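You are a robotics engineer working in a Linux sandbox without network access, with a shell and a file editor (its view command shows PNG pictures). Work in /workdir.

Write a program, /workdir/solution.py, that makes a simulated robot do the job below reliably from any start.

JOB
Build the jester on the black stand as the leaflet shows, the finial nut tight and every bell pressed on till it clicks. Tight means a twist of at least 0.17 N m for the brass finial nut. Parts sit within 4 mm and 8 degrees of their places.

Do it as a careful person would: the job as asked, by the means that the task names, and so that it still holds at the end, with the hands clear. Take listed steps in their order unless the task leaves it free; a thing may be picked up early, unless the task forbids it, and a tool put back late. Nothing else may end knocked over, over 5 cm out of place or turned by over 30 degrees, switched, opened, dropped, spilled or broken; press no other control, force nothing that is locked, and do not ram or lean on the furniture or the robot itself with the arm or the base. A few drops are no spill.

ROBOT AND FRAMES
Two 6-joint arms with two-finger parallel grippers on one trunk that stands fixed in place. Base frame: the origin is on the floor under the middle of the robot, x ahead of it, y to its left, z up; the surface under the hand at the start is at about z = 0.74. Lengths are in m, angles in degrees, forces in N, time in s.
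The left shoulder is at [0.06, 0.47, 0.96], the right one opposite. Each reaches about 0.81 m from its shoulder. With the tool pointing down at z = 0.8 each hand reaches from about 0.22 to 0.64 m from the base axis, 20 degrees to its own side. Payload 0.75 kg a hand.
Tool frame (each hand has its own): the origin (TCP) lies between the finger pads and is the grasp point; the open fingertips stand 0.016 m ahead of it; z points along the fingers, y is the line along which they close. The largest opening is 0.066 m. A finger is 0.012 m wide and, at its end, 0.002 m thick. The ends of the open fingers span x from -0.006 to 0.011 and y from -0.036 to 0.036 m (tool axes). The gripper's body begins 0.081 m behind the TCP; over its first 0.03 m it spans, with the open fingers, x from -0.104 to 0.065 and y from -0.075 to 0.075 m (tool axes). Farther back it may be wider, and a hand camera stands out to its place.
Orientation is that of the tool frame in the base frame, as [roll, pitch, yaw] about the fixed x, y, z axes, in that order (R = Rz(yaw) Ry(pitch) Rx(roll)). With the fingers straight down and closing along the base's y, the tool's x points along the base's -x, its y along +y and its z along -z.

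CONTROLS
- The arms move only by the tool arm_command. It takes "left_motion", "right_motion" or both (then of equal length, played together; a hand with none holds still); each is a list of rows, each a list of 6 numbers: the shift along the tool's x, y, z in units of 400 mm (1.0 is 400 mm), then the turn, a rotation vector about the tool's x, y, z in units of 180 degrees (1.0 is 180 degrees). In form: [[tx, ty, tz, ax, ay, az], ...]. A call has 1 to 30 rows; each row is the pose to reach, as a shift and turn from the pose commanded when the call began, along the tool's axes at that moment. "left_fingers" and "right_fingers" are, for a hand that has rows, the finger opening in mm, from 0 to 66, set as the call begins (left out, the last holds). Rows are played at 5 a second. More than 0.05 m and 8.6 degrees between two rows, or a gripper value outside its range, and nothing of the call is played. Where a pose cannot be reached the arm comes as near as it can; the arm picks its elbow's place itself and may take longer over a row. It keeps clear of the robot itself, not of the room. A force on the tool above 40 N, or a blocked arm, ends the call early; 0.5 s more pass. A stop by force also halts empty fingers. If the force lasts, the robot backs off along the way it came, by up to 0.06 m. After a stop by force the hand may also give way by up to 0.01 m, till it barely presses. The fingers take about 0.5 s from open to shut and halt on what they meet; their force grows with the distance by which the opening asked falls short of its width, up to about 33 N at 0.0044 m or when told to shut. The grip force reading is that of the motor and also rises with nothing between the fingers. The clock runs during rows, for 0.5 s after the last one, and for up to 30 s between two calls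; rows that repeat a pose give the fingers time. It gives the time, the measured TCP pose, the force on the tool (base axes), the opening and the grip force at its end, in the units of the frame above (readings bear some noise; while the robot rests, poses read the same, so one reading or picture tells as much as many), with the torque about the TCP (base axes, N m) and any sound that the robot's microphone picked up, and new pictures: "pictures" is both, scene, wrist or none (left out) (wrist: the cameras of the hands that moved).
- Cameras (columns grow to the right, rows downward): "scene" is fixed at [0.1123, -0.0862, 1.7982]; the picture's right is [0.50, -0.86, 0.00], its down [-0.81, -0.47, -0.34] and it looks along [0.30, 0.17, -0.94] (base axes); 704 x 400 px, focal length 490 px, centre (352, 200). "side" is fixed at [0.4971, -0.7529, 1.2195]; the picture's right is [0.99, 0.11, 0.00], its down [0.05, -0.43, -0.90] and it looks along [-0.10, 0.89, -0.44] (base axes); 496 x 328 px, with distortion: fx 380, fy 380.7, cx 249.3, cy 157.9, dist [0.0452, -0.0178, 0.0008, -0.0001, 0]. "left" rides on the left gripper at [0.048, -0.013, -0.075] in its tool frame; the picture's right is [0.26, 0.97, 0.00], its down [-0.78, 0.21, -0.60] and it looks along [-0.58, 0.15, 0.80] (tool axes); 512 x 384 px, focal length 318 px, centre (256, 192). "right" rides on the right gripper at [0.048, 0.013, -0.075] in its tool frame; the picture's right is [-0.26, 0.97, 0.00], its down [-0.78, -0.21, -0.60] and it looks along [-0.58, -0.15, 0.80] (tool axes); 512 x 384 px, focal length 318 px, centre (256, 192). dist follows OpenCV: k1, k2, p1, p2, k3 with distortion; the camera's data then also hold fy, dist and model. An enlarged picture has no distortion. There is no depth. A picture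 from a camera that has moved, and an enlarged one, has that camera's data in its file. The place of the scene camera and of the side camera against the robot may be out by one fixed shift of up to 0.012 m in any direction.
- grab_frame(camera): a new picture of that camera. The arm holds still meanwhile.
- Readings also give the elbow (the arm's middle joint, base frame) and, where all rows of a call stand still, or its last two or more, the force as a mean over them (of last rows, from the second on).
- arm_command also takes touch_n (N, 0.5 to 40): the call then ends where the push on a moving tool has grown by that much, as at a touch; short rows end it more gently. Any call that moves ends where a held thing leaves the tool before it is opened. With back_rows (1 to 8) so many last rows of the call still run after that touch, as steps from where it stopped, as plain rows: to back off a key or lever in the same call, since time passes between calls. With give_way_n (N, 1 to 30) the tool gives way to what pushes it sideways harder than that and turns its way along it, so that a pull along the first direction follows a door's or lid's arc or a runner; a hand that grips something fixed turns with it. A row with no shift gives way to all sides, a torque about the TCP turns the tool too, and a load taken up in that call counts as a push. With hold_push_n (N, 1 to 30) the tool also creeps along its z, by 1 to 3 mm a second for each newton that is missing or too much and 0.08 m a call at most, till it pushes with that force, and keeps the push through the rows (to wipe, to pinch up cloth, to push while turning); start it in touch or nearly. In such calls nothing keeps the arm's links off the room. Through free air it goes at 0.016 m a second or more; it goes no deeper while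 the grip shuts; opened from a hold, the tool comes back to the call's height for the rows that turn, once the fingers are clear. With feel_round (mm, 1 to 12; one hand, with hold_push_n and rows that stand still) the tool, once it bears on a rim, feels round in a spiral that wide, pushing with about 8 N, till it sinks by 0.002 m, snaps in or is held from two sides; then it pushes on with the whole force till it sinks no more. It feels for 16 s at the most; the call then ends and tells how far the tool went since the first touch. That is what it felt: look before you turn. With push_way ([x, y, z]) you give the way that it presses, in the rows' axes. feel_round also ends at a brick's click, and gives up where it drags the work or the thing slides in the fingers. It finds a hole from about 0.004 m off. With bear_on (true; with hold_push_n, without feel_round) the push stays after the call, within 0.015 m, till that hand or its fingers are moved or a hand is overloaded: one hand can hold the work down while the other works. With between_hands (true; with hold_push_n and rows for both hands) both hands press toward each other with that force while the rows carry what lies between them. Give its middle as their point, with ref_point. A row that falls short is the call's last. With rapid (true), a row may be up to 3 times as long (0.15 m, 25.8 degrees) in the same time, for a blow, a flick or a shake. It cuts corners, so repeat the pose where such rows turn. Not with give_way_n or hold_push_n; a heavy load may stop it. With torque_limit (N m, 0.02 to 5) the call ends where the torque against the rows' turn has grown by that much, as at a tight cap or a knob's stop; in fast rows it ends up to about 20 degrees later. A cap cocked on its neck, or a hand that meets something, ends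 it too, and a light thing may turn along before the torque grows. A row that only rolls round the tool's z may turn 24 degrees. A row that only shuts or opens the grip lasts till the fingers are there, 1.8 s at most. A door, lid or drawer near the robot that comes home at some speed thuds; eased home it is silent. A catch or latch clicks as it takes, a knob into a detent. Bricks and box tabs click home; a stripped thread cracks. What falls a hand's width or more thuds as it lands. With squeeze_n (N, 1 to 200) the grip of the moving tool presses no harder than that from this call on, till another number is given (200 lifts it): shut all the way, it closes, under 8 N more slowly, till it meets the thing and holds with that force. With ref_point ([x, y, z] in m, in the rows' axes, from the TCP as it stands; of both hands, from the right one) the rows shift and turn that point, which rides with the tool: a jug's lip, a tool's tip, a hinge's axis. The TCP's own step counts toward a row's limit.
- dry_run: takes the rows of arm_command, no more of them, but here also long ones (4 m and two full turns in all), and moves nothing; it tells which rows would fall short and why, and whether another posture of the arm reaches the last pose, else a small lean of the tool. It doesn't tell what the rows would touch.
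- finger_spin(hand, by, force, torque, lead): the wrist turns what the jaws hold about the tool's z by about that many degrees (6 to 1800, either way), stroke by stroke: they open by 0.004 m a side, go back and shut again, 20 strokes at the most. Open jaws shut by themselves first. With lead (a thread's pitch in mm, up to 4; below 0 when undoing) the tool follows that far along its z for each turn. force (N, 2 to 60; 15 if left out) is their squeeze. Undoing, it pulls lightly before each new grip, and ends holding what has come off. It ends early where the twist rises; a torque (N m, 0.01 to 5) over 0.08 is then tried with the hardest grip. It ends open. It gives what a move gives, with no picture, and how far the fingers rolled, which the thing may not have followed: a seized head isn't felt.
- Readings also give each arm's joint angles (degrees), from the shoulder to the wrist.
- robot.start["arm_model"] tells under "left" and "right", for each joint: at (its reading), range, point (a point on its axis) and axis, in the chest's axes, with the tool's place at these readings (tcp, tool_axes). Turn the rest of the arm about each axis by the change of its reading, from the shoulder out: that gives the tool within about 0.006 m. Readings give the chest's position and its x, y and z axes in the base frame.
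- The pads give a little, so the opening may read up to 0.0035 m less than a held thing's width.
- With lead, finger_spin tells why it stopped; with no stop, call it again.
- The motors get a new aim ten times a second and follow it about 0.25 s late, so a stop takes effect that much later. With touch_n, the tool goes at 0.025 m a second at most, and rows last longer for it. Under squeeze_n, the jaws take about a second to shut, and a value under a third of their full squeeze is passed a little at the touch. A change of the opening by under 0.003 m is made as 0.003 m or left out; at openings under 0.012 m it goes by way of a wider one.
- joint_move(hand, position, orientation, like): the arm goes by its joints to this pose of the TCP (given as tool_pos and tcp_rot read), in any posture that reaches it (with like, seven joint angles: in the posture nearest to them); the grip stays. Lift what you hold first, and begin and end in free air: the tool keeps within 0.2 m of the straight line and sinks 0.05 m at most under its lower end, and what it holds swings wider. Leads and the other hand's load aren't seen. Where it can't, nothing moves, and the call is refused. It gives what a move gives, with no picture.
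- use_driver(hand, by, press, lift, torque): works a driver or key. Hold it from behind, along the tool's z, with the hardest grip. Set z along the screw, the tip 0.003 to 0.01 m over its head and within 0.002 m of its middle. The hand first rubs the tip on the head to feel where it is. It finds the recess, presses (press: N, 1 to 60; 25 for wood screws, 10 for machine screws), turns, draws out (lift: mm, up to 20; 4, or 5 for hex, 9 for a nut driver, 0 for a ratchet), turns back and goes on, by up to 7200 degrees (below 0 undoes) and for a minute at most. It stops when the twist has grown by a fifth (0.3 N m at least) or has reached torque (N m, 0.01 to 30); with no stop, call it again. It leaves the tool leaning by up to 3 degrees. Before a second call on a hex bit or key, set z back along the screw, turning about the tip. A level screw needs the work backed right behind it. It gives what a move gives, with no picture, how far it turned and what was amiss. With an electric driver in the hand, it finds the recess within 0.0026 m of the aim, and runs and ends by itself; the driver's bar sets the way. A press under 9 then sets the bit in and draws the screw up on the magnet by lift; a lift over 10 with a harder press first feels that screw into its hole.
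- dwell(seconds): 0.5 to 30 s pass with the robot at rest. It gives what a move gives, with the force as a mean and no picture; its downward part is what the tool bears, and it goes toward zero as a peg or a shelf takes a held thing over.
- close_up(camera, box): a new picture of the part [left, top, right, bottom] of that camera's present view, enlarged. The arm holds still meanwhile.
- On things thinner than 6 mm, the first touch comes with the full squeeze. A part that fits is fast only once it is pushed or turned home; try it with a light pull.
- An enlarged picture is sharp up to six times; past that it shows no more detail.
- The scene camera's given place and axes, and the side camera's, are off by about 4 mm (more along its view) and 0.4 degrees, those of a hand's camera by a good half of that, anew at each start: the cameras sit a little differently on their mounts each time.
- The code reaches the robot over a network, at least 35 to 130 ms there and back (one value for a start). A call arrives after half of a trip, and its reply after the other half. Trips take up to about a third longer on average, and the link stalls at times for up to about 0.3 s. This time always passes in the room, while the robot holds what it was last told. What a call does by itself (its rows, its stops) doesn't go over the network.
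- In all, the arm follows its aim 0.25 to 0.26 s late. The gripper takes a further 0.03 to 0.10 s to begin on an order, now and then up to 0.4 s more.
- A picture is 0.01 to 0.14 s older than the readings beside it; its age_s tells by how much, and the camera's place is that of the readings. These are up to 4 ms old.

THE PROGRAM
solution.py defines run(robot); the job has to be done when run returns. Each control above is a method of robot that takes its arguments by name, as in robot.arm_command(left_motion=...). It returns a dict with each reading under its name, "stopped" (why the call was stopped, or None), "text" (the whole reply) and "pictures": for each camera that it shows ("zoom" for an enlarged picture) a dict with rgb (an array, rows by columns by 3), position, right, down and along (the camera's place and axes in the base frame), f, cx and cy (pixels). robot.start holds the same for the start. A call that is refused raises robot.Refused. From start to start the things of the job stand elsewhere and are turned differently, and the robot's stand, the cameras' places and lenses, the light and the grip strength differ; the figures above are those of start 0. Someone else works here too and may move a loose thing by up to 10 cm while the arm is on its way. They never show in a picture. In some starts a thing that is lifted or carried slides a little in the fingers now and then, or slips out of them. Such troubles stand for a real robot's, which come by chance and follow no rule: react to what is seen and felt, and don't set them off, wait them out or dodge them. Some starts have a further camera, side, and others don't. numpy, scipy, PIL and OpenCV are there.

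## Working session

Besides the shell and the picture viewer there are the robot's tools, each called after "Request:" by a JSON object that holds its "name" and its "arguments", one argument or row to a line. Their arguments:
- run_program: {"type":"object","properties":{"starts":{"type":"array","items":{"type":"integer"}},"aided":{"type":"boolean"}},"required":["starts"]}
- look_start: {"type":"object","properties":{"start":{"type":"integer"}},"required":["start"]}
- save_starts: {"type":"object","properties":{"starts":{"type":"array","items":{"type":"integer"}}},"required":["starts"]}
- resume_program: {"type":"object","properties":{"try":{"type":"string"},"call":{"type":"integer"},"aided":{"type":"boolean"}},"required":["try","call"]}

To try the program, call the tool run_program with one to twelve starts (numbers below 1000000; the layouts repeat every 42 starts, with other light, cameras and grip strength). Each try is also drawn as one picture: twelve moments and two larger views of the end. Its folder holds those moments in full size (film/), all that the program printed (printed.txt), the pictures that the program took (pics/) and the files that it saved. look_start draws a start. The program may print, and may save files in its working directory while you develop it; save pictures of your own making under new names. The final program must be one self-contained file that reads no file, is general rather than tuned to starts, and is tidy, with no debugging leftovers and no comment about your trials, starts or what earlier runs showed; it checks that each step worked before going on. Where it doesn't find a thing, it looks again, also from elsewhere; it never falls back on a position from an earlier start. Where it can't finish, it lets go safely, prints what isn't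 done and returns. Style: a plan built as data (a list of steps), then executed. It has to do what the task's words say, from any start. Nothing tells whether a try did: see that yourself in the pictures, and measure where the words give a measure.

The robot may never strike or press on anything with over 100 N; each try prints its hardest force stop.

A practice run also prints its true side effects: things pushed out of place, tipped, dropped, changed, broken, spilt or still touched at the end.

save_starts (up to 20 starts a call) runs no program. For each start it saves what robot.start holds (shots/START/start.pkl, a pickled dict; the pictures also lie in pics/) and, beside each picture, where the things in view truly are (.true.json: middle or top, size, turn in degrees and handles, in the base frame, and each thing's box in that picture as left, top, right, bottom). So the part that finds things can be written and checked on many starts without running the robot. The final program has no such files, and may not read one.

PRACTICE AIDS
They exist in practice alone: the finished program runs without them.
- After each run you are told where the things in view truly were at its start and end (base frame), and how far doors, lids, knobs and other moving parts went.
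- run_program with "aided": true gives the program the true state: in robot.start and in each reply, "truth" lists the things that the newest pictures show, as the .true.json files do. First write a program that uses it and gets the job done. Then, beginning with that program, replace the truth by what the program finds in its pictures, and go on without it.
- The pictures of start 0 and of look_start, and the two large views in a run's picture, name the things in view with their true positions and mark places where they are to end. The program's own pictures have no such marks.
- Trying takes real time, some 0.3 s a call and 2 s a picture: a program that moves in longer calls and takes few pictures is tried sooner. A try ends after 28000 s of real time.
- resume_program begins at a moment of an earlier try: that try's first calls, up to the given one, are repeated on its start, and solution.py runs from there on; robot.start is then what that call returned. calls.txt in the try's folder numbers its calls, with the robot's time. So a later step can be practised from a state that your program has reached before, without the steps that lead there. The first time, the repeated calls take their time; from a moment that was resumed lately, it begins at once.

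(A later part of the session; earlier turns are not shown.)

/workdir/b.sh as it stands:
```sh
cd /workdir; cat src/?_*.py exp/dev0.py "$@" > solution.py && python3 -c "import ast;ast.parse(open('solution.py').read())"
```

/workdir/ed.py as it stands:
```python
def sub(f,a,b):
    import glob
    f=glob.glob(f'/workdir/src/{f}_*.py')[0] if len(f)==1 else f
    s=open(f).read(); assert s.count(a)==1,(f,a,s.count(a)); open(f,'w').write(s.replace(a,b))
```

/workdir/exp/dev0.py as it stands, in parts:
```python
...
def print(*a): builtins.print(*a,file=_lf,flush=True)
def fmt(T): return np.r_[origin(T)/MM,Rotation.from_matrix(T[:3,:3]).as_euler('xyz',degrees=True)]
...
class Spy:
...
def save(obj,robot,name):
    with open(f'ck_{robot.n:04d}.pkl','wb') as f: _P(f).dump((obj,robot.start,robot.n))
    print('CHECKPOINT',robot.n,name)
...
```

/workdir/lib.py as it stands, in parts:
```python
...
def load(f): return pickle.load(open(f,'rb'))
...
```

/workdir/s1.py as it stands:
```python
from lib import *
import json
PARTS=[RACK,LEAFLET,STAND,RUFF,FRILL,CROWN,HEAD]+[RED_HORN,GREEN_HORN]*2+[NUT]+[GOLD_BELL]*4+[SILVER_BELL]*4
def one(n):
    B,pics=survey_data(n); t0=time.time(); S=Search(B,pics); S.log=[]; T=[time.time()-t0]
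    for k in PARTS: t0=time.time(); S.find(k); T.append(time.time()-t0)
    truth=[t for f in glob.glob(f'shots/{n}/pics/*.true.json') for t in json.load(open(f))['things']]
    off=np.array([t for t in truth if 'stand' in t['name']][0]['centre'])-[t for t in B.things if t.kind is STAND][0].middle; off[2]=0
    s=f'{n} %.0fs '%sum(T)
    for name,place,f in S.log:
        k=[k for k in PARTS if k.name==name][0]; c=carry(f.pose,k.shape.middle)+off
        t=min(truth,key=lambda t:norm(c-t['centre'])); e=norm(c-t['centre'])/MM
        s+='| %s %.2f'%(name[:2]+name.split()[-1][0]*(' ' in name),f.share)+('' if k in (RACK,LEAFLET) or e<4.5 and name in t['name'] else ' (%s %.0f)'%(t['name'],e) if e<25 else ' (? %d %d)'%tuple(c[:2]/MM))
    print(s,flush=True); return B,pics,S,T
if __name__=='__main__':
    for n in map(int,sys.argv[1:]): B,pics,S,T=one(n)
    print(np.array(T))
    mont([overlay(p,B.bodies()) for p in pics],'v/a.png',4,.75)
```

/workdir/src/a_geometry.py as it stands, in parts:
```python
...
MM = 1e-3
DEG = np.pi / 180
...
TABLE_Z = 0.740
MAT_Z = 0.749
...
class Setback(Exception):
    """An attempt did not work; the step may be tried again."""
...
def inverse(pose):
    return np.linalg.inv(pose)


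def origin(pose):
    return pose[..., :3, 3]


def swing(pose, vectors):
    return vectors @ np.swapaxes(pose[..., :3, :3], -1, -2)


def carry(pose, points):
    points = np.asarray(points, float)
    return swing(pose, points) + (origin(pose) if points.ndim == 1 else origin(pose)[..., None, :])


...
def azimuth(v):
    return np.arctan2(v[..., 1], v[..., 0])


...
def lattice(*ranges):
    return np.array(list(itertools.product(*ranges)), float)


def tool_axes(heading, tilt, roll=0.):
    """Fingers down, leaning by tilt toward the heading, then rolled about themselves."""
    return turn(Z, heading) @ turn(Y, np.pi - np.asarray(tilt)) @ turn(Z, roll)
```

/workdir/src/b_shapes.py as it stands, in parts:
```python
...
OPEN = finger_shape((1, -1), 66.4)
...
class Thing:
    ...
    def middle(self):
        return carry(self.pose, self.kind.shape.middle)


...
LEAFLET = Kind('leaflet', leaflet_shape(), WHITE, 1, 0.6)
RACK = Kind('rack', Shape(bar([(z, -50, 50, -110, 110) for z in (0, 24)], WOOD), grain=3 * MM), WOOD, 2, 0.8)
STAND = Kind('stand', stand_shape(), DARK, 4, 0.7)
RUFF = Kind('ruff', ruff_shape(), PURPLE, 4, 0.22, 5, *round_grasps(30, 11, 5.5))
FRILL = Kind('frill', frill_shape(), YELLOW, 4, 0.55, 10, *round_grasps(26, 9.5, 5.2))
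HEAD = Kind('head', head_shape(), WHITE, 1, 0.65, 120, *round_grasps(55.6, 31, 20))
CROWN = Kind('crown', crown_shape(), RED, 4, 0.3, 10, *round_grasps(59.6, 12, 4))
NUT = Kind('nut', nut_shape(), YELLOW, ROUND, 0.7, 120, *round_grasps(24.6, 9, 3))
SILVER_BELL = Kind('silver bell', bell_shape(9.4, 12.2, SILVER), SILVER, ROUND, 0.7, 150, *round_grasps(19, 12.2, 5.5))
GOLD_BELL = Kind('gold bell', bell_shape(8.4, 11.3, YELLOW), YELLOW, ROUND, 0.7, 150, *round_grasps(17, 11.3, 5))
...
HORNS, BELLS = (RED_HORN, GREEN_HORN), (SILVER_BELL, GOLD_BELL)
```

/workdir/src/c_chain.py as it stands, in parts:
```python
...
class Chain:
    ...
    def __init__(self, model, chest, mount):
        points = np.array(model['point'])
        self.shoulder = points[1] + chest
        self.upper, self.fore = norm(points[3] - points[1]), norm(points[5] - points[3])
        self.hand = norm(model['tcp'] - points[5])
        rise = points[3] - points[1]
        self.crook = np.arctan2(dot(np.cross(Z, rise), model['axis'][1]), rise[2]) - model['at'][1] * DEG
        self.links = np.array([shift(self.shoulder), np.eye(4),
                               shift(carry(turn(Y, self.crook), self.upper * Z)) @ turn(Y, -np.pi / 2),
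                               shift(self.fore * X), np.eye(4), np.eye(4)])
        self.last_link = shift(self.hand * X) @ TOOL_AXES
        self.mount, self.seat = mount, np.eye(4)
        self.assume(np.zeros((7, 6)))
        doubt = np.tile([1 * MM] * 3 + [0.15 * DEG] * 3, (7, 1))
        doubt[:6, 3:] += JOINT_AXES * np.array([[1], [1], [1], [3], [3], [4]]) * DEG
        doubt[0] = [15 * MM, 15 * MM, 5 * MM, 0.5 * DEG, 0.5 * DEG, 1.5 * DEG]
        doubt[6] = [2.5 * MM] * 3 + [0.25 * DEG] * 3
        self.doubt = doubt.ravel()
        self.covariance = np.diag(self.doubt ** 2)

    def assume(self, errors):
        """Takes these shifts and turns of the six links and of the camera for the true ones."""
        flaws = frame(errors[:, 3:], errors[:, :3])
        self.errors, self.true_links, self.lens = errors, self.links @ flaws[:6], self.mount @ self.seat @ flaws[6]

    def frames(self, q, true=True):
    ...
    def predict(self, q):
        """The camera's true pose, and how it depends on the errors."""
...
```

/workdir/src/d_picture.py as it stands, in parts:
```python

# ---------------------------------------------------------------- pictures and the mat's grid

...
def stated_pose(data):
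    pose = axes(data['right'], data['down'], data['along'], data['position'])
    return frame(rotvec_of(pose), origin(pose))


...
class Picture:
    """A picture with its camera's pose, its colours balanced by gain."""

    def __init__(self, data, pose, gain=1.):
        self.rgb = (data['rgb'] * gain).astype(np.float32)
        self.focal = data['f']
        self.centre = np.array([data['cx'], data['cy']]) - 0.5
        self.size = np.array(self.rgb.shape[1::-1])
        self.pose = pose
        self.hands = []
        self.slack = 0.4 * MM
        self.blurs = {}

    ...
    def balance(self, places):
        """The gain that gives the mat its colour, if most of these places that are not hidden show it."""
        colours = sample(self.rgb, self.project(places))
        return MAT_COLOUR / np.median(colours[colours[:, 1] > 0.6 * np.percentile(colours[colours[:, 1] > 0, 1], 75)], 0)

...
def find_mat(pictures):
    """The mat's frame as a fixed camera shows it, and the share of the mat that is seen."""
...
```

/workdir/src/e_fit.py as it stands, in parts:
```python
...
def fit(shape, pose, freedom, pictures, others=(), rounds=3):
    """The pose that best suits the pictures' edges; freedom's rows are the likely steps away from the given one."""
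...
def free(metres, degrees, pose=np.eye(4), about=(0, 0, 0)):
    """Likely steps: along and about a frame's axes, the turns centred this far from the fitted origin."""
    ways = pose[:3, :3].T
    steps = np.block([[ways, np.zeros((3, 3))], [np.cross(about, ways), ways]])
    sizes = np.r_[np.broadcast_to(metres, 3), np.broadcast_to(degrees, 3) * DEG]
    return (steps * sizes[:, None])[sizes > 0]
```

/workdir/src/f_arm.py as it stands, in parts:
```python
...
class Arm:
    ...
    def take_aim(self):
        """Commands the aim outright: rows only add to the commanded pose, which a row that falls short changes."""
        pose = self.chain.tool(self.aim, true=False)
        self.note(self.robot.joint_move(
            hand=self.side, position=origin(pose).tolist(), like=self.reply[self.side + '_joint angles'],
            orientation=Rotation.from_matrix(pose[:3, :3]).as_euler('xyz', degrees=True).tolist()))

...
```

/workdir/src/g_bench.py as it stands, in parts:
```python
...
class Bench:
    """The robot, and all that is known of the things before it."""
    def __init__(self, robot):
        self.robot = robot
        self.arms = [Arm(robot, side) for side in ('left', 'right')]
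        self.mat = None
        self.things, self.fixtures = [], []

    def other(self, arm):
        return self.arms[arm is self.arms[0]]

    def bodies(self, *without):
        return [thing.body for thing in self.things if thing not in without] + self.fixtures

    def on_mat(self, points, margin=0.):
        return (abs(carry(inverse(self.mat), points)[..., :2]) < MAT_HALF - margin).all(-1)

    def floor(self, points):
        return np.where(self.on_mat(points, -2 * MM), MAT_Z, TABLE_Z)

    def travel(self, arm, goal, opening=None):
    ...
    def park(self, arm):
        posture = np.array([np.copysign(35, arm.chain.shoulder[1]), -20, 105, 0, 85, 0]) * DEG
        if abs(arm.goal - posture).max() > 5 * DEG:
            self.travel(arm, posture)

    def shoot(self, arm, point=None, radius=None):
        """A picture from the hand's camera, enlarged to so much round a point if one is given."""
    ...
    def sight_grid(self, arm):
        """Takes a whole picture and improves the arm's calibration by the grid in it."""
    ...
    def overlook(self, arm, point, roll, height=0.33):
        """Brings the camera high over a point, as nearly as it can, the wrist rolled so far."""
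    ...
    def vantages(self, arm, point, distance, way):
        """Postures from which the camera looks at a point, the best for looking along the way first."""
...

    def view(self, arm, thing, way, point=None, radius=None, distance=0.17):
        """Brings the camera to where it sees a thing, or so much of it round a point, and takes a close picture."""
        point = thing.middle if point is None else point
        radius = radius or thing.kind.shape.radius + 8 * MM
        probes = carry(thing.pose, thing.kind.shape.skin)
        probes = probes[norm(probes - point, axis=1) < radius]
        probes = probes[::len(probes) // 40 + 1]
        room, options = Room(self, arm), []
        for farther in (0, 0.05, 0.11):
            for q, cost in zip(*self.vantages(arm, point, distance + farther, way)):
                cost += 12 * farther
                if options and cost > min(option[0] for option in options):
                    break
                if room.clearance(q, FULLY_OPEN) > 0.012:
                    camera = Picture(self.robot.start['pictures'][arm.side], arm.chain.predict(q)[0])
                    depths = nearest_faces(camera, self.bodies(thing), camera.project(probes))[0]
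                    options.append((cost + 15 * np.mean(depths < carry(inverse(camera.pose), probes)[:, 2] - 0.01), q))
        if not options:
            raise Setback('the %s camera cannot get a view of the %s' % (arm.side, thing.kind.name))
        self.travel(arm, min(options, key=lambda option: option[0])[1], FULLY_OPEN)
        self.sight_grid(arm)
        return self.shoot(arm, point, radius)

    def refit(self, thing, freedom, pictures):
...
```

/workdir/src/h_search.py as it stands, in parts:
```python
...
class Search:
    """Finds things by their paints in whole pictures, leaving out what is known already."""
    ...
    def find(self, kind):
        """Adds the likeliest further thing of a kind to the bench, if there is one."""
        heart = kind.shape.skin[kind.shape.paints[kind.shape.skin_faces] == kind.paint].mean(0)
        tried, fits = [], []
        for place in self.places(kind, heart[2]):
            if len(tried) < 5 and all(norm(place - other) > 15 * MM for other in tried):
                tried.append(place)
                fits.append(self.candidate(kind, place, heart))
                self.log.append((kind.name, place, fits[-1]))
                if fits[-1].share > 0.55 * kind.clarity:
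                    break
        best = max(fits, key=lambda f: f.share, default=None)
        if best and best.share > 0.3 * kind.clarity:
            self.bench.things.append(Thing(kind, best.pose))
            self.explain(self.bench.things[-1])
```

View /workdir/start0/pics/000_scene.png

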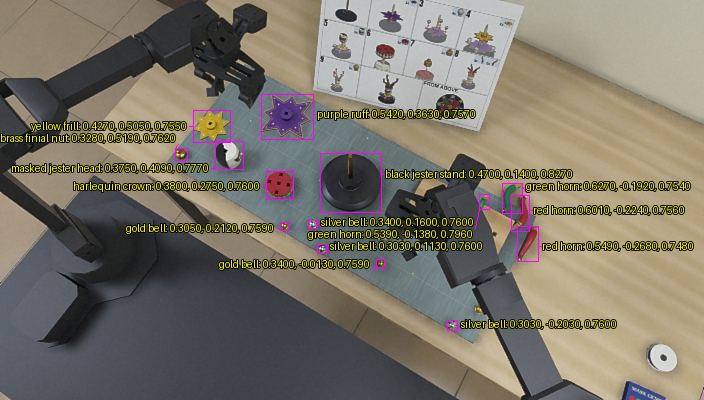

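```bash
cd /workdir && ls v pics old | head -60; python3 s1.py 1
```

```text
old:
kin0.py
t1.py
t2.py
t3.py
t4.py
t5.py
t6.py
t7.py
t8.py
t9.py

pics:

v:
a.png
cal_004_start11.pkl
cal_004_start3.pkl
hornT.pkl
m1.png
m2.png
m3.png
m4.png
ortho_004_start11.npy
ortho_004_start3.npy
1 18s | ra 0.80| le 0.43| st 0.46| ru 0.14| fr 0.34| cr 0.18| he 0.48| reh 0.38 (red horn 12)| reh 0.53| grh 0.22 (green horn 11)| grh 0.18 (green horn 15)| grh 0.22 (green horn 9)| grh 0.18 (green horn 5)| grh 0.15 (? 644 -384)| reh 0.51| grh 0.21 (green horn 15)| grh 0.39| nu 0.46| gob 0.50 (? 334 -147)| gob 0.48| gob 0.48| gob 0.46| sib 0.25 (? 324 -103)| sib 0.28| sib 0.28| sib 0.25| sib 0.25 (? 324 -103)| sib 0.28| sib 0.25| sib 0.25 (? 324 -103)| sib 0.25| sib 0.25 (? 324 -103)
[1.24 0.37 0.48 0.51 0.88 0.4  0.46 0.81 2.72 5.36 1.17 2.39 0.07 0.08 0.1  0.08 0.09 0.23 0.18 0.11 0.07]
```

```bash
cd /workdir && python3 - <<'E'
import json,glob
for n in range(20):
    T={}
    for f in glob.glob(f'shots/{n}/pics/*.true.json'):
        for t in json.load(open(f))['things']: T[(t['name'],tuple(t['centre']))]=t
    print(n,[ (t['name'][:9],t['yaw']) for t in T.values() if 'stand' in t['name']],[(t['name'][:9],t['tilt'],t['centre']) for t in T.values() if t['tilt'] and 'horn' not in t['name']])
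E
python3 - <<'E'
from ed import sub
sub('g','''        self.mat = None
        self.things, self.fixtures = [], []
''','''        self.mat = np.eye(4)
        self.things, self.phantoms = [], []
''')
sub('g',''' if thing not in without] + self.fixtures''',''' if thing not in without]''')
sub('g','''        return np.where(self.on_mat(points, -2 * MM), MAT_Z, TABLE_Z)
''','''        """The height of the arms' feet, of the robot's own bench, of the mat or of the table."""
        x, y = points[..., 0], abs(points[..., 1]) - self.arms[0].chain.shoulder[1]
        return np.select([(x < 0.16) & (abs(y) < 0.095), x < 0.185, self.on_mat(points, -2 * MM)],
                         [1., 0.835, MAT_Z], TABLE_Z)
''')
sub('g','''    def bodies(self, *without):''','''    def nearest_arm(self, point):
        return min(self.arms, key=lambda arm: norm(point - arm.chain.shoulder))

    def bodies(self, *without):''')
sub('g','''        """Brings the camera to where it sees a thing, or so much of it round a point, and takes a close picture."""
        point = thing.middle if point is None else point
        radius = radius or thing.kind.shape.radius + 8 * MM
''','''        """Brings the camera to where it sees so much of a thing round a point; takes a whole and a close picture."""
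''')
sub('g','''    def view(self, arm, thing, way, point=None, radius=None, distance=0.17):''','''    def view(self, arm, thing, way, point, radius):''')
sub('g','''self.vantages(arm, point, distance + farther, way)''','''self.vantages(arm, point, 0.14 + radius + farther, way)''')
sub('g','''        self.sight_grid(arm)
        return self.shoot(arm, point, radius)
''','''        return self.sight_grid(arm), self.shoot(arm, point, radius)

    def views(self, arm, thing, tilt=35, point=None, radius=None):
        """The whole and the close pictures of a thing from two sides."""
        point = thing.middle if point is None else point
        radius = radius or thing.kind.shape.radius + 10 * MM
        if not self.other(arm).held:
            self.park(self.other(arm))
        ways = swing(tool_axes(azimuth(point - arm.chain.shoulder) + np.array([-48, 48]) * DEG, tilt * DEG), Z)
        return zip(*[self.view(arm, thing, way, point, radius) for way in ways])
''')
sub('h','''                self.log.append((kind.name, place, fits[-1]))
''','')
E
cat > src/j_survey.py <<'E'


# ---------------------------------------------------------------- looking over the bench

OUTLOOKS = {'left': [(0, 0.2, 0), (-0.04, 0.33, 80), (0.04, 0.3, 155), (-0.05, 0.08, -80), (0.03, 0.25, -155),
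                     (0.02, -0.05, 40)],
            'right': [(-0.04, -0.1, 0), (0.12, -0.2, 80), (0.05, -0.3, 155), (-0.05, -0.33, -80),
                      (-0.03, -0.17, -155), (0.12, -0.38, -40)]}
STOCK = [RACK, LEAFLET, STAND, RUFF, FRILL, CROWN, HEAD, *HORNS * 2, NUT] + [GOLD_BELL] * 4 + [SILVER_BELL] * 4


def locate_mat(bench):
    for arm in bench.arms:
        arm.take_aim()
        bench.park(arm)
    shots = [reply['pictures']['scene'] for reply in (bench.robot.start, bench.robot.grab_frame(camera='scene'))]
    between_arms = lattice(np.arange(0.36, 0.58, 0.01), np.arange(-0.2, 0.3, 0.01), [MAT_Z])
    gain = Picture(shots[1], stated_pose(shots[1])).balance(between_arms)
    bench.mat, share = find_mat([Picture(shot, stated_pose(shot), gain) for shot in shots])
    if share < 0.3:
        raise Setback('the mat is not in sight')


def calibrate(bench, arm):
    """Calibrates an arm on the mat's grid and its camera on its fingers; returns the pictures taken."""
    chain, pictures, postures = arm.chain, [], []
    for x, y, roll in OUTLOOKS[arm.side]:
        bench.overlook(arm, carry(bench.mat, [x, y, 0]), roll * DEG)
        if not pictures:
            places = lattice(np.arange(-0.14, 0.14, 0.005), np.arange(-0.38, 0.38, 0.005), [0])
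            arm.gain = arm.gain * bench.shoot(arm).balance(carry(bench.mat, places))
        pictures.append(bench.sight_grid(arm))
        postures.append(arm.q)
    if len(arm.sightings) < 4:
        raise Setback('the %s camera does not make out the grid' % arm.side)
    from_tool = [Picture(picture.data, chain.mount, arm.gain, slack=0.) for picture in pictures]
    fingers = fit(OPEN, np.eye(4), free(2 * MM, 0.25, about=origin(chain.mount)), from_tool)
    chain.fix_camera(inverse(fingers.pose) @ chain.mount)
    chain.calibrate(arm.sightings)
    for picture, q in zip(pictures, postures):
        picture.pose, picture.hands[:2] = chain.predict(q)[0], arm.bodies(q)[:2]
    bench.park(arm)
    return pictures


def survey(bench):
    locate_mat(bench)
    take_stock(bench, [picture for arm in bench.arms for picture in calibrate(bench, arm)])


def take_stock(bench, pictures):
    """Looks in the pictures for all the things that are not known."""
    search = Search(bench, pictures)
    for number, kind in enumerate(STOCK):
        if sum(thing.kind is kind for thing in bench.things) == STOCK[:number].count(kind):
            search.find(kind)
E
python3 - <<'E'
from ed import sub
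sub('c','''        self.mount, self.seat = mount, np.eye(4)
''','''        self.mount = self.true_mount = mount
''')
sub('c','''self.mount @ self.seat @ flaws[6]
''','''self.true_mount @ flaws[6]

    def fix_camera(self, mount):
        self.true_mount = mount
        self.doubt[-6:] = [0.4 * MM] * 3 + [0.1 * DEG] * 3
        self.assume(np.r_[self.errors[:6], np.zeros((1, 6))])
''')
sub('d','''    def __init__(self, data, pose, gain=1.):
''','''    def __init__(self, data, pose, gain=1., slack=0.4 * MM):
        self.data, self.pose, self.slack = data, pose, slack
''')
sub('d','''        self.pose = pose
        self.hands = []
        self.slack = 0.4 * MM
''','''        self.hands = []
''')
sub('d','"""A picture with its camera\'s pose, its colours balanced by gain."""','"""A picture with its camera\'s pose, which may be out by slack; its colours are balanced by gain."""')
sub('h','best.share > 0.3 * kind.clarity','best.share > 0.2 * kind.clarity')
E
cat > exp/e16.py <<'E'
def slim(p): p.blurs={}; q=Picture.__new__(Picture); q.__dict__=dict(p.__dict__); q.rgb=None; return q
def run(robot):
    robot=Spy(robot); B=Bench(robot); t0=time.time(); survey(B); print('survey',time.time()-t0,len(B.things),[fmt(inverse(a.chain.mount)@a.chain.lens) for a in B.arms])
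    B.arms[0].fingers(None,1); save(B,robot,'survey'); out=[]
    for t in sorted(B.things[2:],key=lambda t:-t.middle[1]):
        a=B.nearest_arm(t.middle); t0=time.time(); n=len(a.sightings)
        try:
            w,c=B.views(a,t,45,carry(t.pose,.145*Z),.022) if t.kind is STAND else B.views(a,t)
            out.append((B.things.index(t),a.gain,[slim(p) for p in w+c])); print(t.kind.name,a.side,len(a.sightings)-n,'%.0f'%(time.time()-t0))
        except Setback as e: print(t.kind.name,e)
    for a in B.arms: print(a.chain.calibrate(a.sightings))
    a.fingers(None,1); save((B,out),robot,'views')
E
sh b.sh exp/e16.py
```

```text
0 [('black jes', -45.0)] []
1 [('black jes', -167.0)] [('yellow fr', 10, [0.437, 0.401, 0.754]), ('gold bell', 76, [0.468, -0.435, 0.748])]
2 [('black jes', -45.0)] [('yellow fr', 12, [0.484, 0.481, 0.755]), ('brass fin', 24, [0.337, 0.491, 0.757])]
3 [('black jes', -22.0)] [('gold bell', 90, [0.34, -0.336, 0.748])]
4 [('black jes', 170.0)] []
5 [('black jes', 138.0)] [('yellow fr', 10, [0.479, 0.547, 0.753]), ('silver be', 90, [0.359, -0.332, 0.75]), ('gold bell', 8, [0.489, -0.272, 0.751])]
6 [('black jes', 90.0)] []
7 [('black jes', -46.0)] [('silver be', 71, [0.496, -0.357, 0.749])]
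8 [('black jes', -71.0)] []
9 [('black jes', 172.0)] [('yellow fr', 11, [0.467, 0.474, 0.755])]
10 [('black jes', -86.0)] []
11 [('black jes', -47.0)] []
12 [('black jes', -47.0)] [('yellow fr', 10, [0.433, 0.505, 0.754])]
13 [('black jes', 14.0)] []
14 [('black jes', 23.0)] []
15 [('black jes', -45.0)] []
16 [('black jes', -44.0)] [('gold bell', 76, [0.47, -0.251, 0.748]), ('gold bell', 76, [0.319, -0.264, 0.748])]
17 [('black jes', -45.0)] [('silver be', 90, [0.479, -0.418, 0.749])]
18 [('black jes', 49.0)] []
19 [('black jes', 175.0)] []
```

Request:
{"name": "run_program", "arguments": {
  "starts": [1,2,7,9,12,16,19],
  "aided": true
}}

```text
start 1: the program ran to its end; ended at 320 s after 200 calls; force stops 0; side effects: none; picture: runs/018_start1/film.png
truly, at the start (base frame, m): black jester stand middle [0.499, -0.028, 0.827], turned -167.0 degrees; purple ruff middle [0.548, 0.216, 0.757], turned 84.0 degrees; yellow frill middle [0.437, 0.401, 0.754], turned 81.0 degrees; masked jester head middle [0.323, 0.238, 0.777], turned 26.0 degrees; harlequin crown middle [0.38, 0.125, 0.76], turned -70.0 degrees; red horn middle [0.502, -0.1, 0.766], turned 149.0 degrees; green horn middle [0.631, -0.18, 0.761], turned 168.0 degrees; red horn middle [0.632, -0.136, 0.754], turned 102.0 degrees; green horn middle [0.663, -0.386, 0.747], turned 32.0 degrees; brass finial nut middle [0.312, 0.16, 0.762], turned -29.0 degrees; silver bell middle [0.335, 0.025, 0.76], turned 13.0 degrees; gold bell middle [0.399, -0.138, 0.759], turned -133.0 degrees; silver bell middle [0.326, -0.335, 0.76], turned -171.0 degrees; gold bell middle [0.321, -0.226, 0.759], turned 180.0 degrees; silver bell middle [0.446, -0.235, 0.76], turned -3.0 degrees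; gold bell middle [0.468, -0.435, 0.748], turned -83.0 degrees
truly, at the end (base frame, m): black jester stand middle [0.499, -0.028, 0.827], turned -167.0 degrees; purple ruff middle [0.548, 0.216, 0.757], turned 84.0 degrees; yellow frill middle [0.437, 0.401, 0.754], turned 81.0 degrees; masked jester head middle [0.412, 0.217, 0.777], turned 11.0 degrees; harlequin crown middle [0.38, 0.125, 0.76], turned -70.0 degrees; red horn middle [0.502, -0.1, 0.766], turned 149.0 degrees; green horn middle [0.631, -0.18, 0.761], turned 168.0 degrees; red horn middle [0.632, -0.136, 0.754], turned 102.0 degrees; green horn middle [0.663, -0.386, 0.747], turned 32.0 degrees; brass finial nut middle [0.312, 0.16, 0.762], turned -29.0 degrees; silver bell middle [0.335, 0.025, 0.76], turned 13.0 degrees; gold bell middle [0.399, -0.138, 0.759], turned -133.0 degrees; silver bell middle [0.326, -0.335, 0.76], turned -171.0 degrees; gold bell middle [0.321, -0.226, 0.759], turned 180.0 degrees; silver bell middle [0.446, -0.235, 0.76], turned -3.0 degrees; gold bell middle [0.468, -0.435, 0.748], turned -83.0 degrees

start 2: the program ran to its end; ended at 320 s after 193 calls; force stops 0; side effects: none; picture: runs/018_start2/film.png
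truly, at the start (base frame, m): black jester stand middle [0.52, 0.079, 0.827], turned -45.0 degrees; purple ruff middle [0.555, 0.302, 0.757], turned 171.0 degrees; yellow frill middle [0.484, 0.481, 0.755], turned -55.0 degrees; masked jester head middle [0.422, 0.353, 0.777], turned -178.0 degrees; harlequin crown middle [0.431, 0.215, 0.76], turned -70.0 degrees; red horn middle [0.668, -0.056, 0.754], turned 141.0 degrees; green horn middle [0.694, -0.179, 0.751], turned 82.0 degrees; red horn middle [0.66, -0.105, 0.756], turned 42.0 degrees; green horn middle [0.565, -0.415, 0.747], turned -121.0 degrees; brass finial nut middle [0.337, 0.491, 0.757], turned 28.0 degrees; silver bell middle [0.361, 0.051, 0.76], turned 48.0 degrees; gold bell middle [0.462, -0.298, 0.759], turned 2.0 degrees; silver bell middle [0.405, -0.1, 0.76], turned 52.0 degrees; gold bell middle [0.404, -0.282, 0.759], turned 112.0 degrees; silver bell middle [0.47, -0.054, 0.76], turned 141.0 degrees; gold bell middle [0.365, -0.254, 0.759], turned -80.0 degrees
truly, at the end (base frame, m): black jester stand middle [0.52, 0.079, 0.827], turned -45.0 degrees; purple ruff middle [0.555, 0.302, 0.757], turned 171.0 degrees; yellow frill middle [0.484, 0.481, 0.755], turned -55.0 degrees; masked jester head middle [0.422, 0.353, 0.777], turned -178.0 degrees; harlequin crown middle [0.431, 0.215, 0.76], turned -70.0 degrees; red horn middle [0.668, -0.056, 0.754], turned 141.0 degrees; green horn middle [0.694, -0.179, 0.751], turned 82.0 degrees; red horn middle [0.66, -0.105, 0.756], turned 42.0 degrees; green horn middle [0.565, -0.415, 0.747], turned -121.0 degrees; brass finial nut middle [0.337, 0.491, 0.757], turned 28.0 degrees; silver bell middle [0.361, 0.051, 0.76], turned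 48.0 degrees; gold bell middle [0.462, -0.298, 0.759], turned 2.0 degrees; silver bell middle [0.405, -0.1, 0.76], turned 52.0 degrees; gold bell middle [0.404, -0.282, 0.759], turned 112.0 degrees; silver bell middle [0.403, 0.017, 0.76], turned 146.0 degrees; gold bell middle [0.365, -0.254, 0.759], turned -80.0 degrees

start 7: the program ran to its end; ended at 307 s after 187 calls; force stops 0; side effects: none; picture: runs/018_start7/film.png
truly, at the start (base frame, m): black jester stand middle [0.456, 0.098, 0.827], turned -46.0 degrees; purple ruff middle [0.506, 0.313, 0.757], turned -46.0 degrees; yellow frill middle [0.426, 0.488, 0.755], turned -81.0 degrees; masked jester head middle [0.359, 0.325, 0.777], turned -46.0 degrees; harlequin crown middle [0.368, 0.234, 0.76], turned -71.0 degrees; red horn middle [0.522, -0.068, 0.796], turned -1.0 degrees; green horn middle [0.576, -0.039, 0.756], turned -52.0 degrees; red horn middle [0.592, 0.028, 0.753], turned 68.0 degrees; green horn middle [0.573, -0.163, 0.756], turned -48.0 degrees; brass finial nut middle [0.332, 0.491, 0.762], turned 100.0 degrees; silver bell middle [0.496, -0.357, 0.749], turned 91.0 degrees; gold bell middle [0.416, -0.217, 0.759], turned -69.0 degrees; silver bell middle [0.308, -0.072, 0.76], turned 3.0 degrees; gold bell middle [0.337, -0.023, 0.759], turned -89.0 degrees; silver bell middle [0.298, -0.153, 0.76], turned 83.0 degrees; gold bell middle [0.313, 0.063, 0.759], turned 103.0 degrees
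truly, at the end (base frame, m): black jester stand middle [0.456, 0.098, 0.827], turned -46.0 degrees; purple ruff middle [0.506, 0.313, 0.757], turned -46.0 degrees; yellow frill middle [0.426, 0.488, 0.755], turned -81.0 degrees; masked jester head middle [0.359, 0.325, 0.777], turned -46.0 degrees; harlequin crown middle [0.368, 0.234, 0.76], turned -71.0 degrees; red horn middle [0.522, -0.068, 0.796], turned -1.0 degrees; green horn middle [0.576, -0.039, 0.756], turned -52.0 degrees; red horn middle [0.592, 0.028, 0.753], turned 68.0 degrees; green horn middle [0.573, -0.163, 0.756], turned -48.0 degrees; brass finial nut middle [0.332, 0.491, 0.762], turned 100.0 degrees; silver bell middle [0.496, -0.357, 0.749], turned 91.0 degrees; gold bell middle [0.416, -0.217, 0.759], turned -69.0 degrees; silver bell middle [0.308, -0.072, 0.76], turned 3.0 degrees; gold bell middle [0.337, -0.023, 0.759], turned -89.0 degrees; silver bell middle [0.298, -0.153, 0.76], turned 83.0 degrees; gold bell middle [0.313, 0.063, 0.759], turned 103.0 degrees

start 9: the program ran to its end; ended at 302 s after 200 calls; force stops 0; side effects: none; picture: runs/018_start9/film.png
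truly, at the start (base frame, m): black jester stand middle [0.487, 0.063, 0.827], turned 172.0 degrees; purple ruff middle [0.513, 0.222, 0.757], turned 4.0 degrees; yellow frill middle [0.467, 0.474, 0.755], turned -111.0 degrees; masked jester head middle [0.329, 0.31, 0.777], turned 67.0 degrees; harlequin crown middle [0.313, 0.164, 0.76], turned 162.0 degrees; red horn middle [0.585, -0.167, 0.756], turned -60.0 degrees; green horn middle [0.581, -0.095, 0.756], turned -48.0 degrees; red horn middle [0.497, -0.373, 0.747], turned -151.0 degrees; green horn middle [0.582, -0.276, 0.756], turned 130.0 degrees; brass finial nut middle [0.365, 0.47, 0.762], turned -90.0 degrees; silver bell middle [0.294, -0.139, 0.76], turned -47.0 degrees; gold bell middle [0.298, -0.256, 0.759], turned 33.0 degrees; silver bell middle [0.285, -0.056, 0.76], turned 9.0 degrees; gold bell middle [0.354, -0.217, 0.759], turned 54.0 degrees; silver bell middle [0.422, -0.149, 0.76], turned -127.0 degrees; gold bell middle [0.324, -0.322, 0.759], turned -57.0 degrees
truly, at the end (base frame, m): black jester stand middle [0.487, 0.063, 0.827], turned 172.0 degrees; purple ruff middle [0.513, 0.222, 0.757], turned 4.0 degrees; yellow frill middle [0.467, 0.474, 0.755], turned -111.0 degrees; masked jester head middle [0.329, 0.31, 0.777], turned 67.0 degrees; harlequin crown middle [0.313, 0.164, 0.76], turned 162.0 degrees; red horn middle [0.585, -0.167, 0.756], turned -60.0 degrees; green horn middle [0.581, -0.095, 0.756], turned -48.0 degrees; red horn middle [0.497, -0.373, 0.747], turned -151.0 degrees; green horn middle [0.582, -0.276, 0.756], turned 130.0 degrees; brass finial nut middle [0.365, 0.47, 0.762], turned -90.0 degrees; silver bell middle [0.294, -0.139, 0.76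], turned -47.0 degrees; gold bell middle [0.298, -0.256, 0.759], turned 33.0 degrees; silver bell middle [0.285, -0.056, 0.76], turned 9.0 degrees; gold bell middle [0.354, -0.217, 0.759], turned 54.0 degrees; silver bell middle [0.422, -0.149, 0.76], turned -127.0 degrees; gold bell middle [0.324, -0.322, 0.759], turned -57.0 degrees

start 12: the program ran to its end; ended at 301 s after 200 calls; force stops 0; side effects: none; picture: runs/018_start12/film.png
truly, at the start (base frame, m): black jester stand middle [0.46, 0.092, 0.827], turned -47.0 degrees; purple ruff middle [0.524, 0.279, 0.757], turned 170.0 degrees; yellow frill middle [0.433, 0.505, 0.754], turned 117.0 degrees; masked jester head middle [0.366, 0.319, 0.777], turned -47.0 degrees; harlequin crown middle [0.374, 0.229, 0.76], turned -72.0 degrees; red horn middle [0.589, -0.149, 0.756], turned 167.0 degrees; green horn middle [0.612, -0.308, 0.747], turned -39.0 degrees; red horn middle [0.583, -0.036, 0.756], turned 153.0 degrees; green horn middle [0.542, -0.266, 0.772], turned 77.0 degrees; brass finial nut middle [0.328, 0.494, 0.762], turned -170.0 degrees; silver bell middle [0.294, 0.092, 0.76], turned 38.0 degrees; gold bell middle [0.296, -0.095, 0.759], turned 168.0 degrees; silver bell middle [0.427, -0.171, 0.76], turned 62.0 degrees; gold bell middle [0.412, -0.075, 0.759], turned -89.0 degrees; silver bell middle [0.332, -0.018, 0.76], turned 56.0 degrees; gold bell middle [0.294, -0.213, 0.759], turned -47.0 degrees
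truly, at the end (base frame, m): black jester stand middle [0.46, 0.092, 0.827], turned -47.0 degrees; purple ruff middle [0.524, 0.279, 0.757], turned 170.0 degrees; yellow frill middle [0.433, 0.505, 0.754], turned 117.0 degrees; masked jester head middle [0.366, 0.319, 0.777], turned -47.0 degrees; harlequin crown middle [0.374, 0.229, 0.76], turned -72.0 degrees; red horn middle [0.589, -0.149, 0.756], turned 167.0 degrees; green horn middle [0.612, -0.308, 0.747], turned -39.0 degrees; red horn middle [0.583, -0.036, 0.756], turned 153.0 degrees; green horn middle [0.542, -0.266, 0.772], turned 77.0 degrees; brass finial nut middle [0.328, 0.494, 0.762], turned -170.0 degrees; silver bell middle [0.294, 0.092, 0.76], turned 38.0 degrees; gold bell middle [0.296, -0.095, 0.759], turned 168.0 degrees; silver bell middle [0.427, -0.171, 0.76], turned 62.0 degrees; gold bell middle [0.412, -0.075, 0.759], turned -89.0 degrees; silver bell middle [0.332, -0.018, 0.76], turned 56.0 degrees; gold bell middle [0.294, -0.213, 0.759], turned -47.0 degrees

start 16: the program ran to its end; ended at 322 s after 200 calls; force stops 0; side effects: none; picture: runs/018_start16/film.png
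truly, at the start (base frame, m): black jester stand middle [0.462, 0.189, 0.827], turned -44.0 degrees; purple ruff middle [0.504, 0.405, 0.757], turned -44.0 degrees; yellow frill middle [0.46, 0.555, 0.755], turned 84.0 degrees; masked jester head middle [0.357, 0.411, 0.777], turned -44.0 degrees; harlequin crown middle [0.311, 0.249, 0.76], turned 14.0 degrees; red horn middle [0.575, 0.058, 0.756], turned -151.0 degrees; green horn middle [0.591, -0.164, 0.756], turned 117.0 degrees; red horn middle [0.576, -0.052, 0.757], turned 150.0 degrees; green horn middle [0.581, -0.23, 0.748], turned -14.0 degrees; brass finial nut middle [0.289, 0.399, 0.762], turned 18.0 degrees; silver bell middle [0.316, 0.157, 0.76], turned 64.0 degrees; gold bell middle [0.293, 0.104, 0.759], turned 31.0 degrees; silver bell middle [0.305, -0.054, 0.76], turned 180.0 degrees; gold bell middle [0.47, -0.251, 0.748], turned 118.0 degrees; silver bell middle [0.31, -0.166, 0.76], turned 45.0 degrees; gold bell middle [0.319, -0.264, 0.748], turned 23.0 degrees
truly, at the end (base frame, m): black jester stand middle [0.462, 0.189, 0.827], turned -44.0 degrees; purple ruff middle [0.504, 0.405, 0.757], turned -44.0 degrees; yellow frill middle [0.46, 0.555, 0.755], turned 84.0 degrees; masked jester head middle [0.357, 0.411, 0.777], turned -44.0 degrees; harlequin crown middle [0.311, 0.249, 0.76], turned 14.0 degrees; red horn middle [0.575, 0.058, 0.756], turned -151.0 degrees; green horn middle [0.591, -0.164, 0.756], turned 117.0 degrees; red horn middle [0.576, -0.052, 0.757], turned 150.0 degrees; green horn middle [0.581, -0.23, 0.748], turned -14.0 degrees; brass finial nut middle [0.289, 0.399, 0.762], turned 18.0 degrees; silver bell middle [0.316, 0.157, 0.76], turned 64.0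 degrees; gold bell middle [0.293, 0.104, 0.759], turned 31.0 degrees; silver bell middle [0.305, -0.054, 0.76], turned 180.0 degrees; gold bell middle [0.47, -0.251, 0.748], turned 118.0 degrees; silver bell middle [0.31, -0.166, 0.76], turned 45.0 degrees; gold bell middle [0.319, -0.264, 0.748], turned 23.0 degrees

start 19: the program ran to its end; ended at 320 s after 200 calls; force stops 0; side effects: none; picture: runs/018_start19/film.png
truly, at the start (base frame, m): black jester stand middle [0.431, 0.095, 0.827], turned 175.0 degrees; purple ruff middle [0.563, 0.298, 0.757], turned -17.0 degrees; yellow frill middle [0.42, 0.496, 0.755], turned -96.0 degrees; masked jester head middle [0.416, 0.333, 0.777], turned -148.0 degrees; harlequin crown middle [0.32, 0.216, 0.76], turned 0.0 degrees; red horn middle [0.562, 0.149, 0.756], turned 155.0 degrees; green horn middle [0.576, -0.258, 0.756], turned -52.0 degrees; red horn middle [0.54, 0.079, 0.756], turned 0.0 degrees; green horn middle [0.621, -0.065, 0.758], turned 146.0 degrees; brass finial nut middle [0.333, 0.475, 0.762], turned -38.0 degrees; silver bell middle [0.404, -0.019, 0.76], turned -151.0 degrees; gold bell middle [0.444, -0.286, 0.759], turned -141.0 degrees; silver bell middle [0.389, -0.294, 0.76], turned -109.0 degrees; gold bell middle [0.483, -0.012, 0.759], turned -18.0 degrees; silver bell middle [0.383, -0.255, 0.76], turned 136.0 degrees; gold bell middle [0.351, -0.321, 0.75], turned 65.0 degrees
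truly, at the end (base frame, m): black jester stand middle [0.431, 0.095, 0.827], turned 175.0 degrees; purple ruff middle [0.563, 0.298, 0.757], turned -17.0 degrees; yellow frill middle [0.42, 0.496, 0.755], turned -96.0 degrees; masked jester head middle [0.416, 0.333, 0.777], turned -148.0 degrees; harlequin crown middle [0.32, 0.216, 0.76], turned 0.0 degrees; red horn middle [0.562, 0.149, 0.756], turned 155.0 degrees; green horn middle [0.576, -0.258, 0.756], turned -52.0 degrees; red horn middle [0.54, 0.079, 0.756], turned 0.0 degrees; green horn middle [0.621, -0.065, 0.758], turned 146.0 degrees; brass finial nut middle [0.333, 0.475, 0.762], turned -38.0 degrees; silver bell middle [0.404, -0.019, 0.76], turned -151.0 degrees; gold bell middle [0.444, -0.286, 0.759], turned -141.0 degrees; silver bell middle [0.389, -0.294, 0.76], turned -109.0 degrees; gold bell middle [0.483, -0.012, 0.759], turned -18.0 degrees; silver bell middle [0.383, -0.255, 0.76], turned 136.0 degrees; gold bell middle [0.351, -0.321, 0.75], turned 65.0 degrees
```

```bash
cd /workdir && for n in 1 2 7 9 12 16 19; do tr '\n' '|' < runs/018_start$n/log.txt | sed 's/silver bell/sb/g;s/gold bell/gb/g;s/ horn//g;s/ left/ L/g;s/ right/ R/g;s/  */ /g'; echo; done; du -sh runs/018_start1; df -h . | tail -1
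```

```text
survey 99.63769721984863 20 [array([ 0.39, -0.51, 2.76, -0.01, 0.09, -0.11]), array([-0.62, 1.98, 1.55, 0.15, -0.21, 0.18])]|CHECKPOINT 53 survey|frill L 2 5|head L 2 5|ruff L 2 6|nut L 2 7|crown L 2 5|sb L 2 6|stand R 2 13|red R 2 9|sb R 2 6|red R 1 8|gb R 2 6|gb R 2 6|green R 2 7|gb R 2 6|sb R 2 5|sb R 2 6|green R 2 7|gb R 2 6|[3.37 1.45 1.95 1.82 1.06 3.75 3.24 0.39 1.31 0.58 4.23 2.32 2.13 2.63 1.34 4.7 0.31 4. ]|[ 3.62 5.96 5.01 0.2 4.63 2.03 5.16 0.82 2.72 2.3 1.08 2.59 4.94 7.36 0.56 1.46 2.77 17.36 4. 7.08 1.2 1.77 5.97 2.41 12.63 0.1 16.35 21.39 2.48]|CHECKPOINT 200 views|
survey 101.96619033813477 19 [array([-2.3 , -0.61, -2.83, 0.21, 0.3 , -0.04]), array([-2.92, 1.11, 6.22, -0. , -0.31, -0.08])]|CHECKPOINT 53 survey|nut L 2 5|frill L 2 5|head L 2 5|ruff L 2 6|crown L 2 6|gb L 2 6|stand L 2 6|red R 2 17|sb R 2 9|sb R 2 7|sb R 2 6|red R 1 9|green R 2 9|gb R 2 6|gb R 2 6|gb R 2 6|green R 1 6|[2.28 0.75 1.91 0.67 1.11 3.66 3.79 3.94 5.13 4.65 2.73 3.08 4.33 0.65 1.1 1.13 0.73 3.15 5.13 4.7 ]|[ 5.73 1.04 5.65 9.25 3.61 4.06 10.3 5.36 0.89 2.91 1.8 0.31 1.46 2.89 4.08 4.41 2.76 4.3 1.9 2.81 5.61 3.49 2.1 4. ]|CHECKPOINT 193 views|
survey 100.11545324325562 18 [array([ 2.45, -1.24, -4.22, -0.03, 0.31, -0.05]), array([-0.97, 0.47, -1.92, 0.16, -0.28, -0.05])]|CHECKPOINT 53 survey|nut L 2 5|frill L 2 5|head L 2 5|ruff L 2 6|crown L 2 7|stand L 2 5|gb L 2 7|red L 1 17|gb R 2 14|green R 2 12|red R 2 9|sb R 2 6|green R 2 8|gb R 2 5|sb R 2 5|gb R 2 5|[ 1.43 0.62 1.85 0.87 0.44 1.4 2.53 11.57 5.1 3.13 0.85 2.35 1.77 1.33 0.62 1.75 3.59 7.5 2.9 6.33 10.3 ]|[ 5.35 1.44 21.99 11.71 0.21 2.16 3.34 0.42 3.89 6.99 2.9 5.66 0.12 3.27 6.21 4.92 3.46 4.67 5.48 2.4 1.74 9.22]|CHECKPOINT 187 views|
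survey 92.09156441688538 20 [array([ 1.89, 0.63, -2.36, -0.16, 0.37, -0.36]), array([-0.91, -1.04, -0.25, -0.06, -0.09, 0.17])]|CHECKPOINT 53 survey|frill L 2 6|nut L 2 5|head L 2 5|ruff L 2 6|crown L 2 5|stand L 2 5|sb R 2 10|sb R 2 6|gb R 2 7|green R 2 9|sb R 2 6|sb R 2 6|red R 1 8|gb R 2 6|gb R 2 5|green R 2 6|gb R 2 6|red R 2 5|[ 2.73 2.02 3.28 10.52 1.77 2.4 1.29 0.68 0.7 2.18 0.61 2.23 1.19 1.63 1. 0.6 7.54 3.3 ]|[ 0.65 4.24 13.86 16.33 0.75 1.77 4.5 2.25 0.58 1.93 1.11 1.34 4.94 1.12 3.19 2.38 3.23 3.32 7.76 3.24 1.18 2.77 6.46 1.37 3.09 0.5 5.31 10.44 0.98]|CHECKPOINT 200 views|
survey 89.62006115913391 20 [array([-0.58, -1.81, 3.5 , -0.09, 0.09, -0.19]), array([-1.92, -0.38, 2.47, -0.26, -0.23, 0.25])]|CHECKPOINT 53 survey|frill L 2 5|nut L 2 6|head L 2 5|ruff L 2 6|crown L 2 7|sb L 2 5|stand L 2 5|sb R 2 12|red R 2 8|gb R 2 9|gb R 2 5|red R 2 8|sb R 2 6|gb R 2 6|green R 2 6|gb R 2 5|green R 2 5|sb R 2 6|[1.96 1.48 0.93 0.64 0.73 0.68 1.22 0.53 1.6 0.89 0.96 1.1 0.89 1.29 0.57 1.97 3.02 1.15 3.87 3.36]|[ 1.76 3.34 7.31 5.26 2.2 2.86 6.16 3.06 4.47 3.58 2.59 1.49 1.34 0.81 1.41 3.69 3.51 1.32 1.29 2.03 2.86 1.64 5.29 1.61 2.52 2.75 18.39 2.79]|CHECKPOINT 200 views|
survey 99.69581389427185 20 [array([ 0.11, 0.52, 0.9 , 0.06, 0.21, -0.23]), array([-4.09, -0.39, -0.87, -0.21, -0.16, 0.48])]|CHECKPOINT 53 survey|frill L 2 6|head L 2 5|ruff L 1 6|nut L 2 6|crown L 2 6|stand L 1 6|sb L 2 6|gb L 2 7|red L 1 9|sb R 2 12|red R 2 9|sb R 2 7|green R 0 7|gb R 2 7|sb R 2 6|green R 0 6|gb R 2 5|gb R 2 6|[0.73 1.86 1.35 3.27 2.09 1.58 4.05 2.09 1.93 0.43 0.93 0.46 0.79 5.23 0.66 1.05 5.79 1.8 2.82 0.75 8.83]|[ 7.34 2.73 17.87 4.79 2.89 9.78 1.86 0.98 1.98 3.99 2.95 1.75 1.83 5.37 8.69 2.47 1.98 3.92 12.96 10.14]|CHECKPOINT 200 views|
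survey 91.633291721344 20 [array([-1.49, 1.39, -4.61, -0.04, 0.3 , -0.02]), array([-1.21, -1.38, 1.14, 0.01, -0.26, 0.51])]|CHECKPOINT 53 survey|frill L 2 6|nut L 2 6|head L 2 6|ruff L 2 6|crown L 2 7|red L 2 8|stand L 2 6|red L 2 11|gb R 2 13|sb R 2 9|green R 2 8|gb R 2 6|sb R 2 6|sb R 2 5|green R 2 6|gb R 2 5|sb R 1 5|gb R 2 6|[ 1.01 1.19 1.53 9.24 0.9 1. 0.74 4.86 2.91 0.28 1.46 3.05 3.2 1.39 5.13 1.31 6.1 2.42 0.18 1.34 11.08 3.01]|[5.91 1.01 8.27 0.61 3.68 1.55 3.52 1.61 1.54 1.62 1.37 0.65 2.71 1.11 1.8 3. 1.45 1.5 2.9 0.73 4.65 5.36 8.86 1.43 2.68]|CHECKPOINT 200 views|
71M	runs/018_start1
/dev/vda        252G  2.9G   79G   4% /
```

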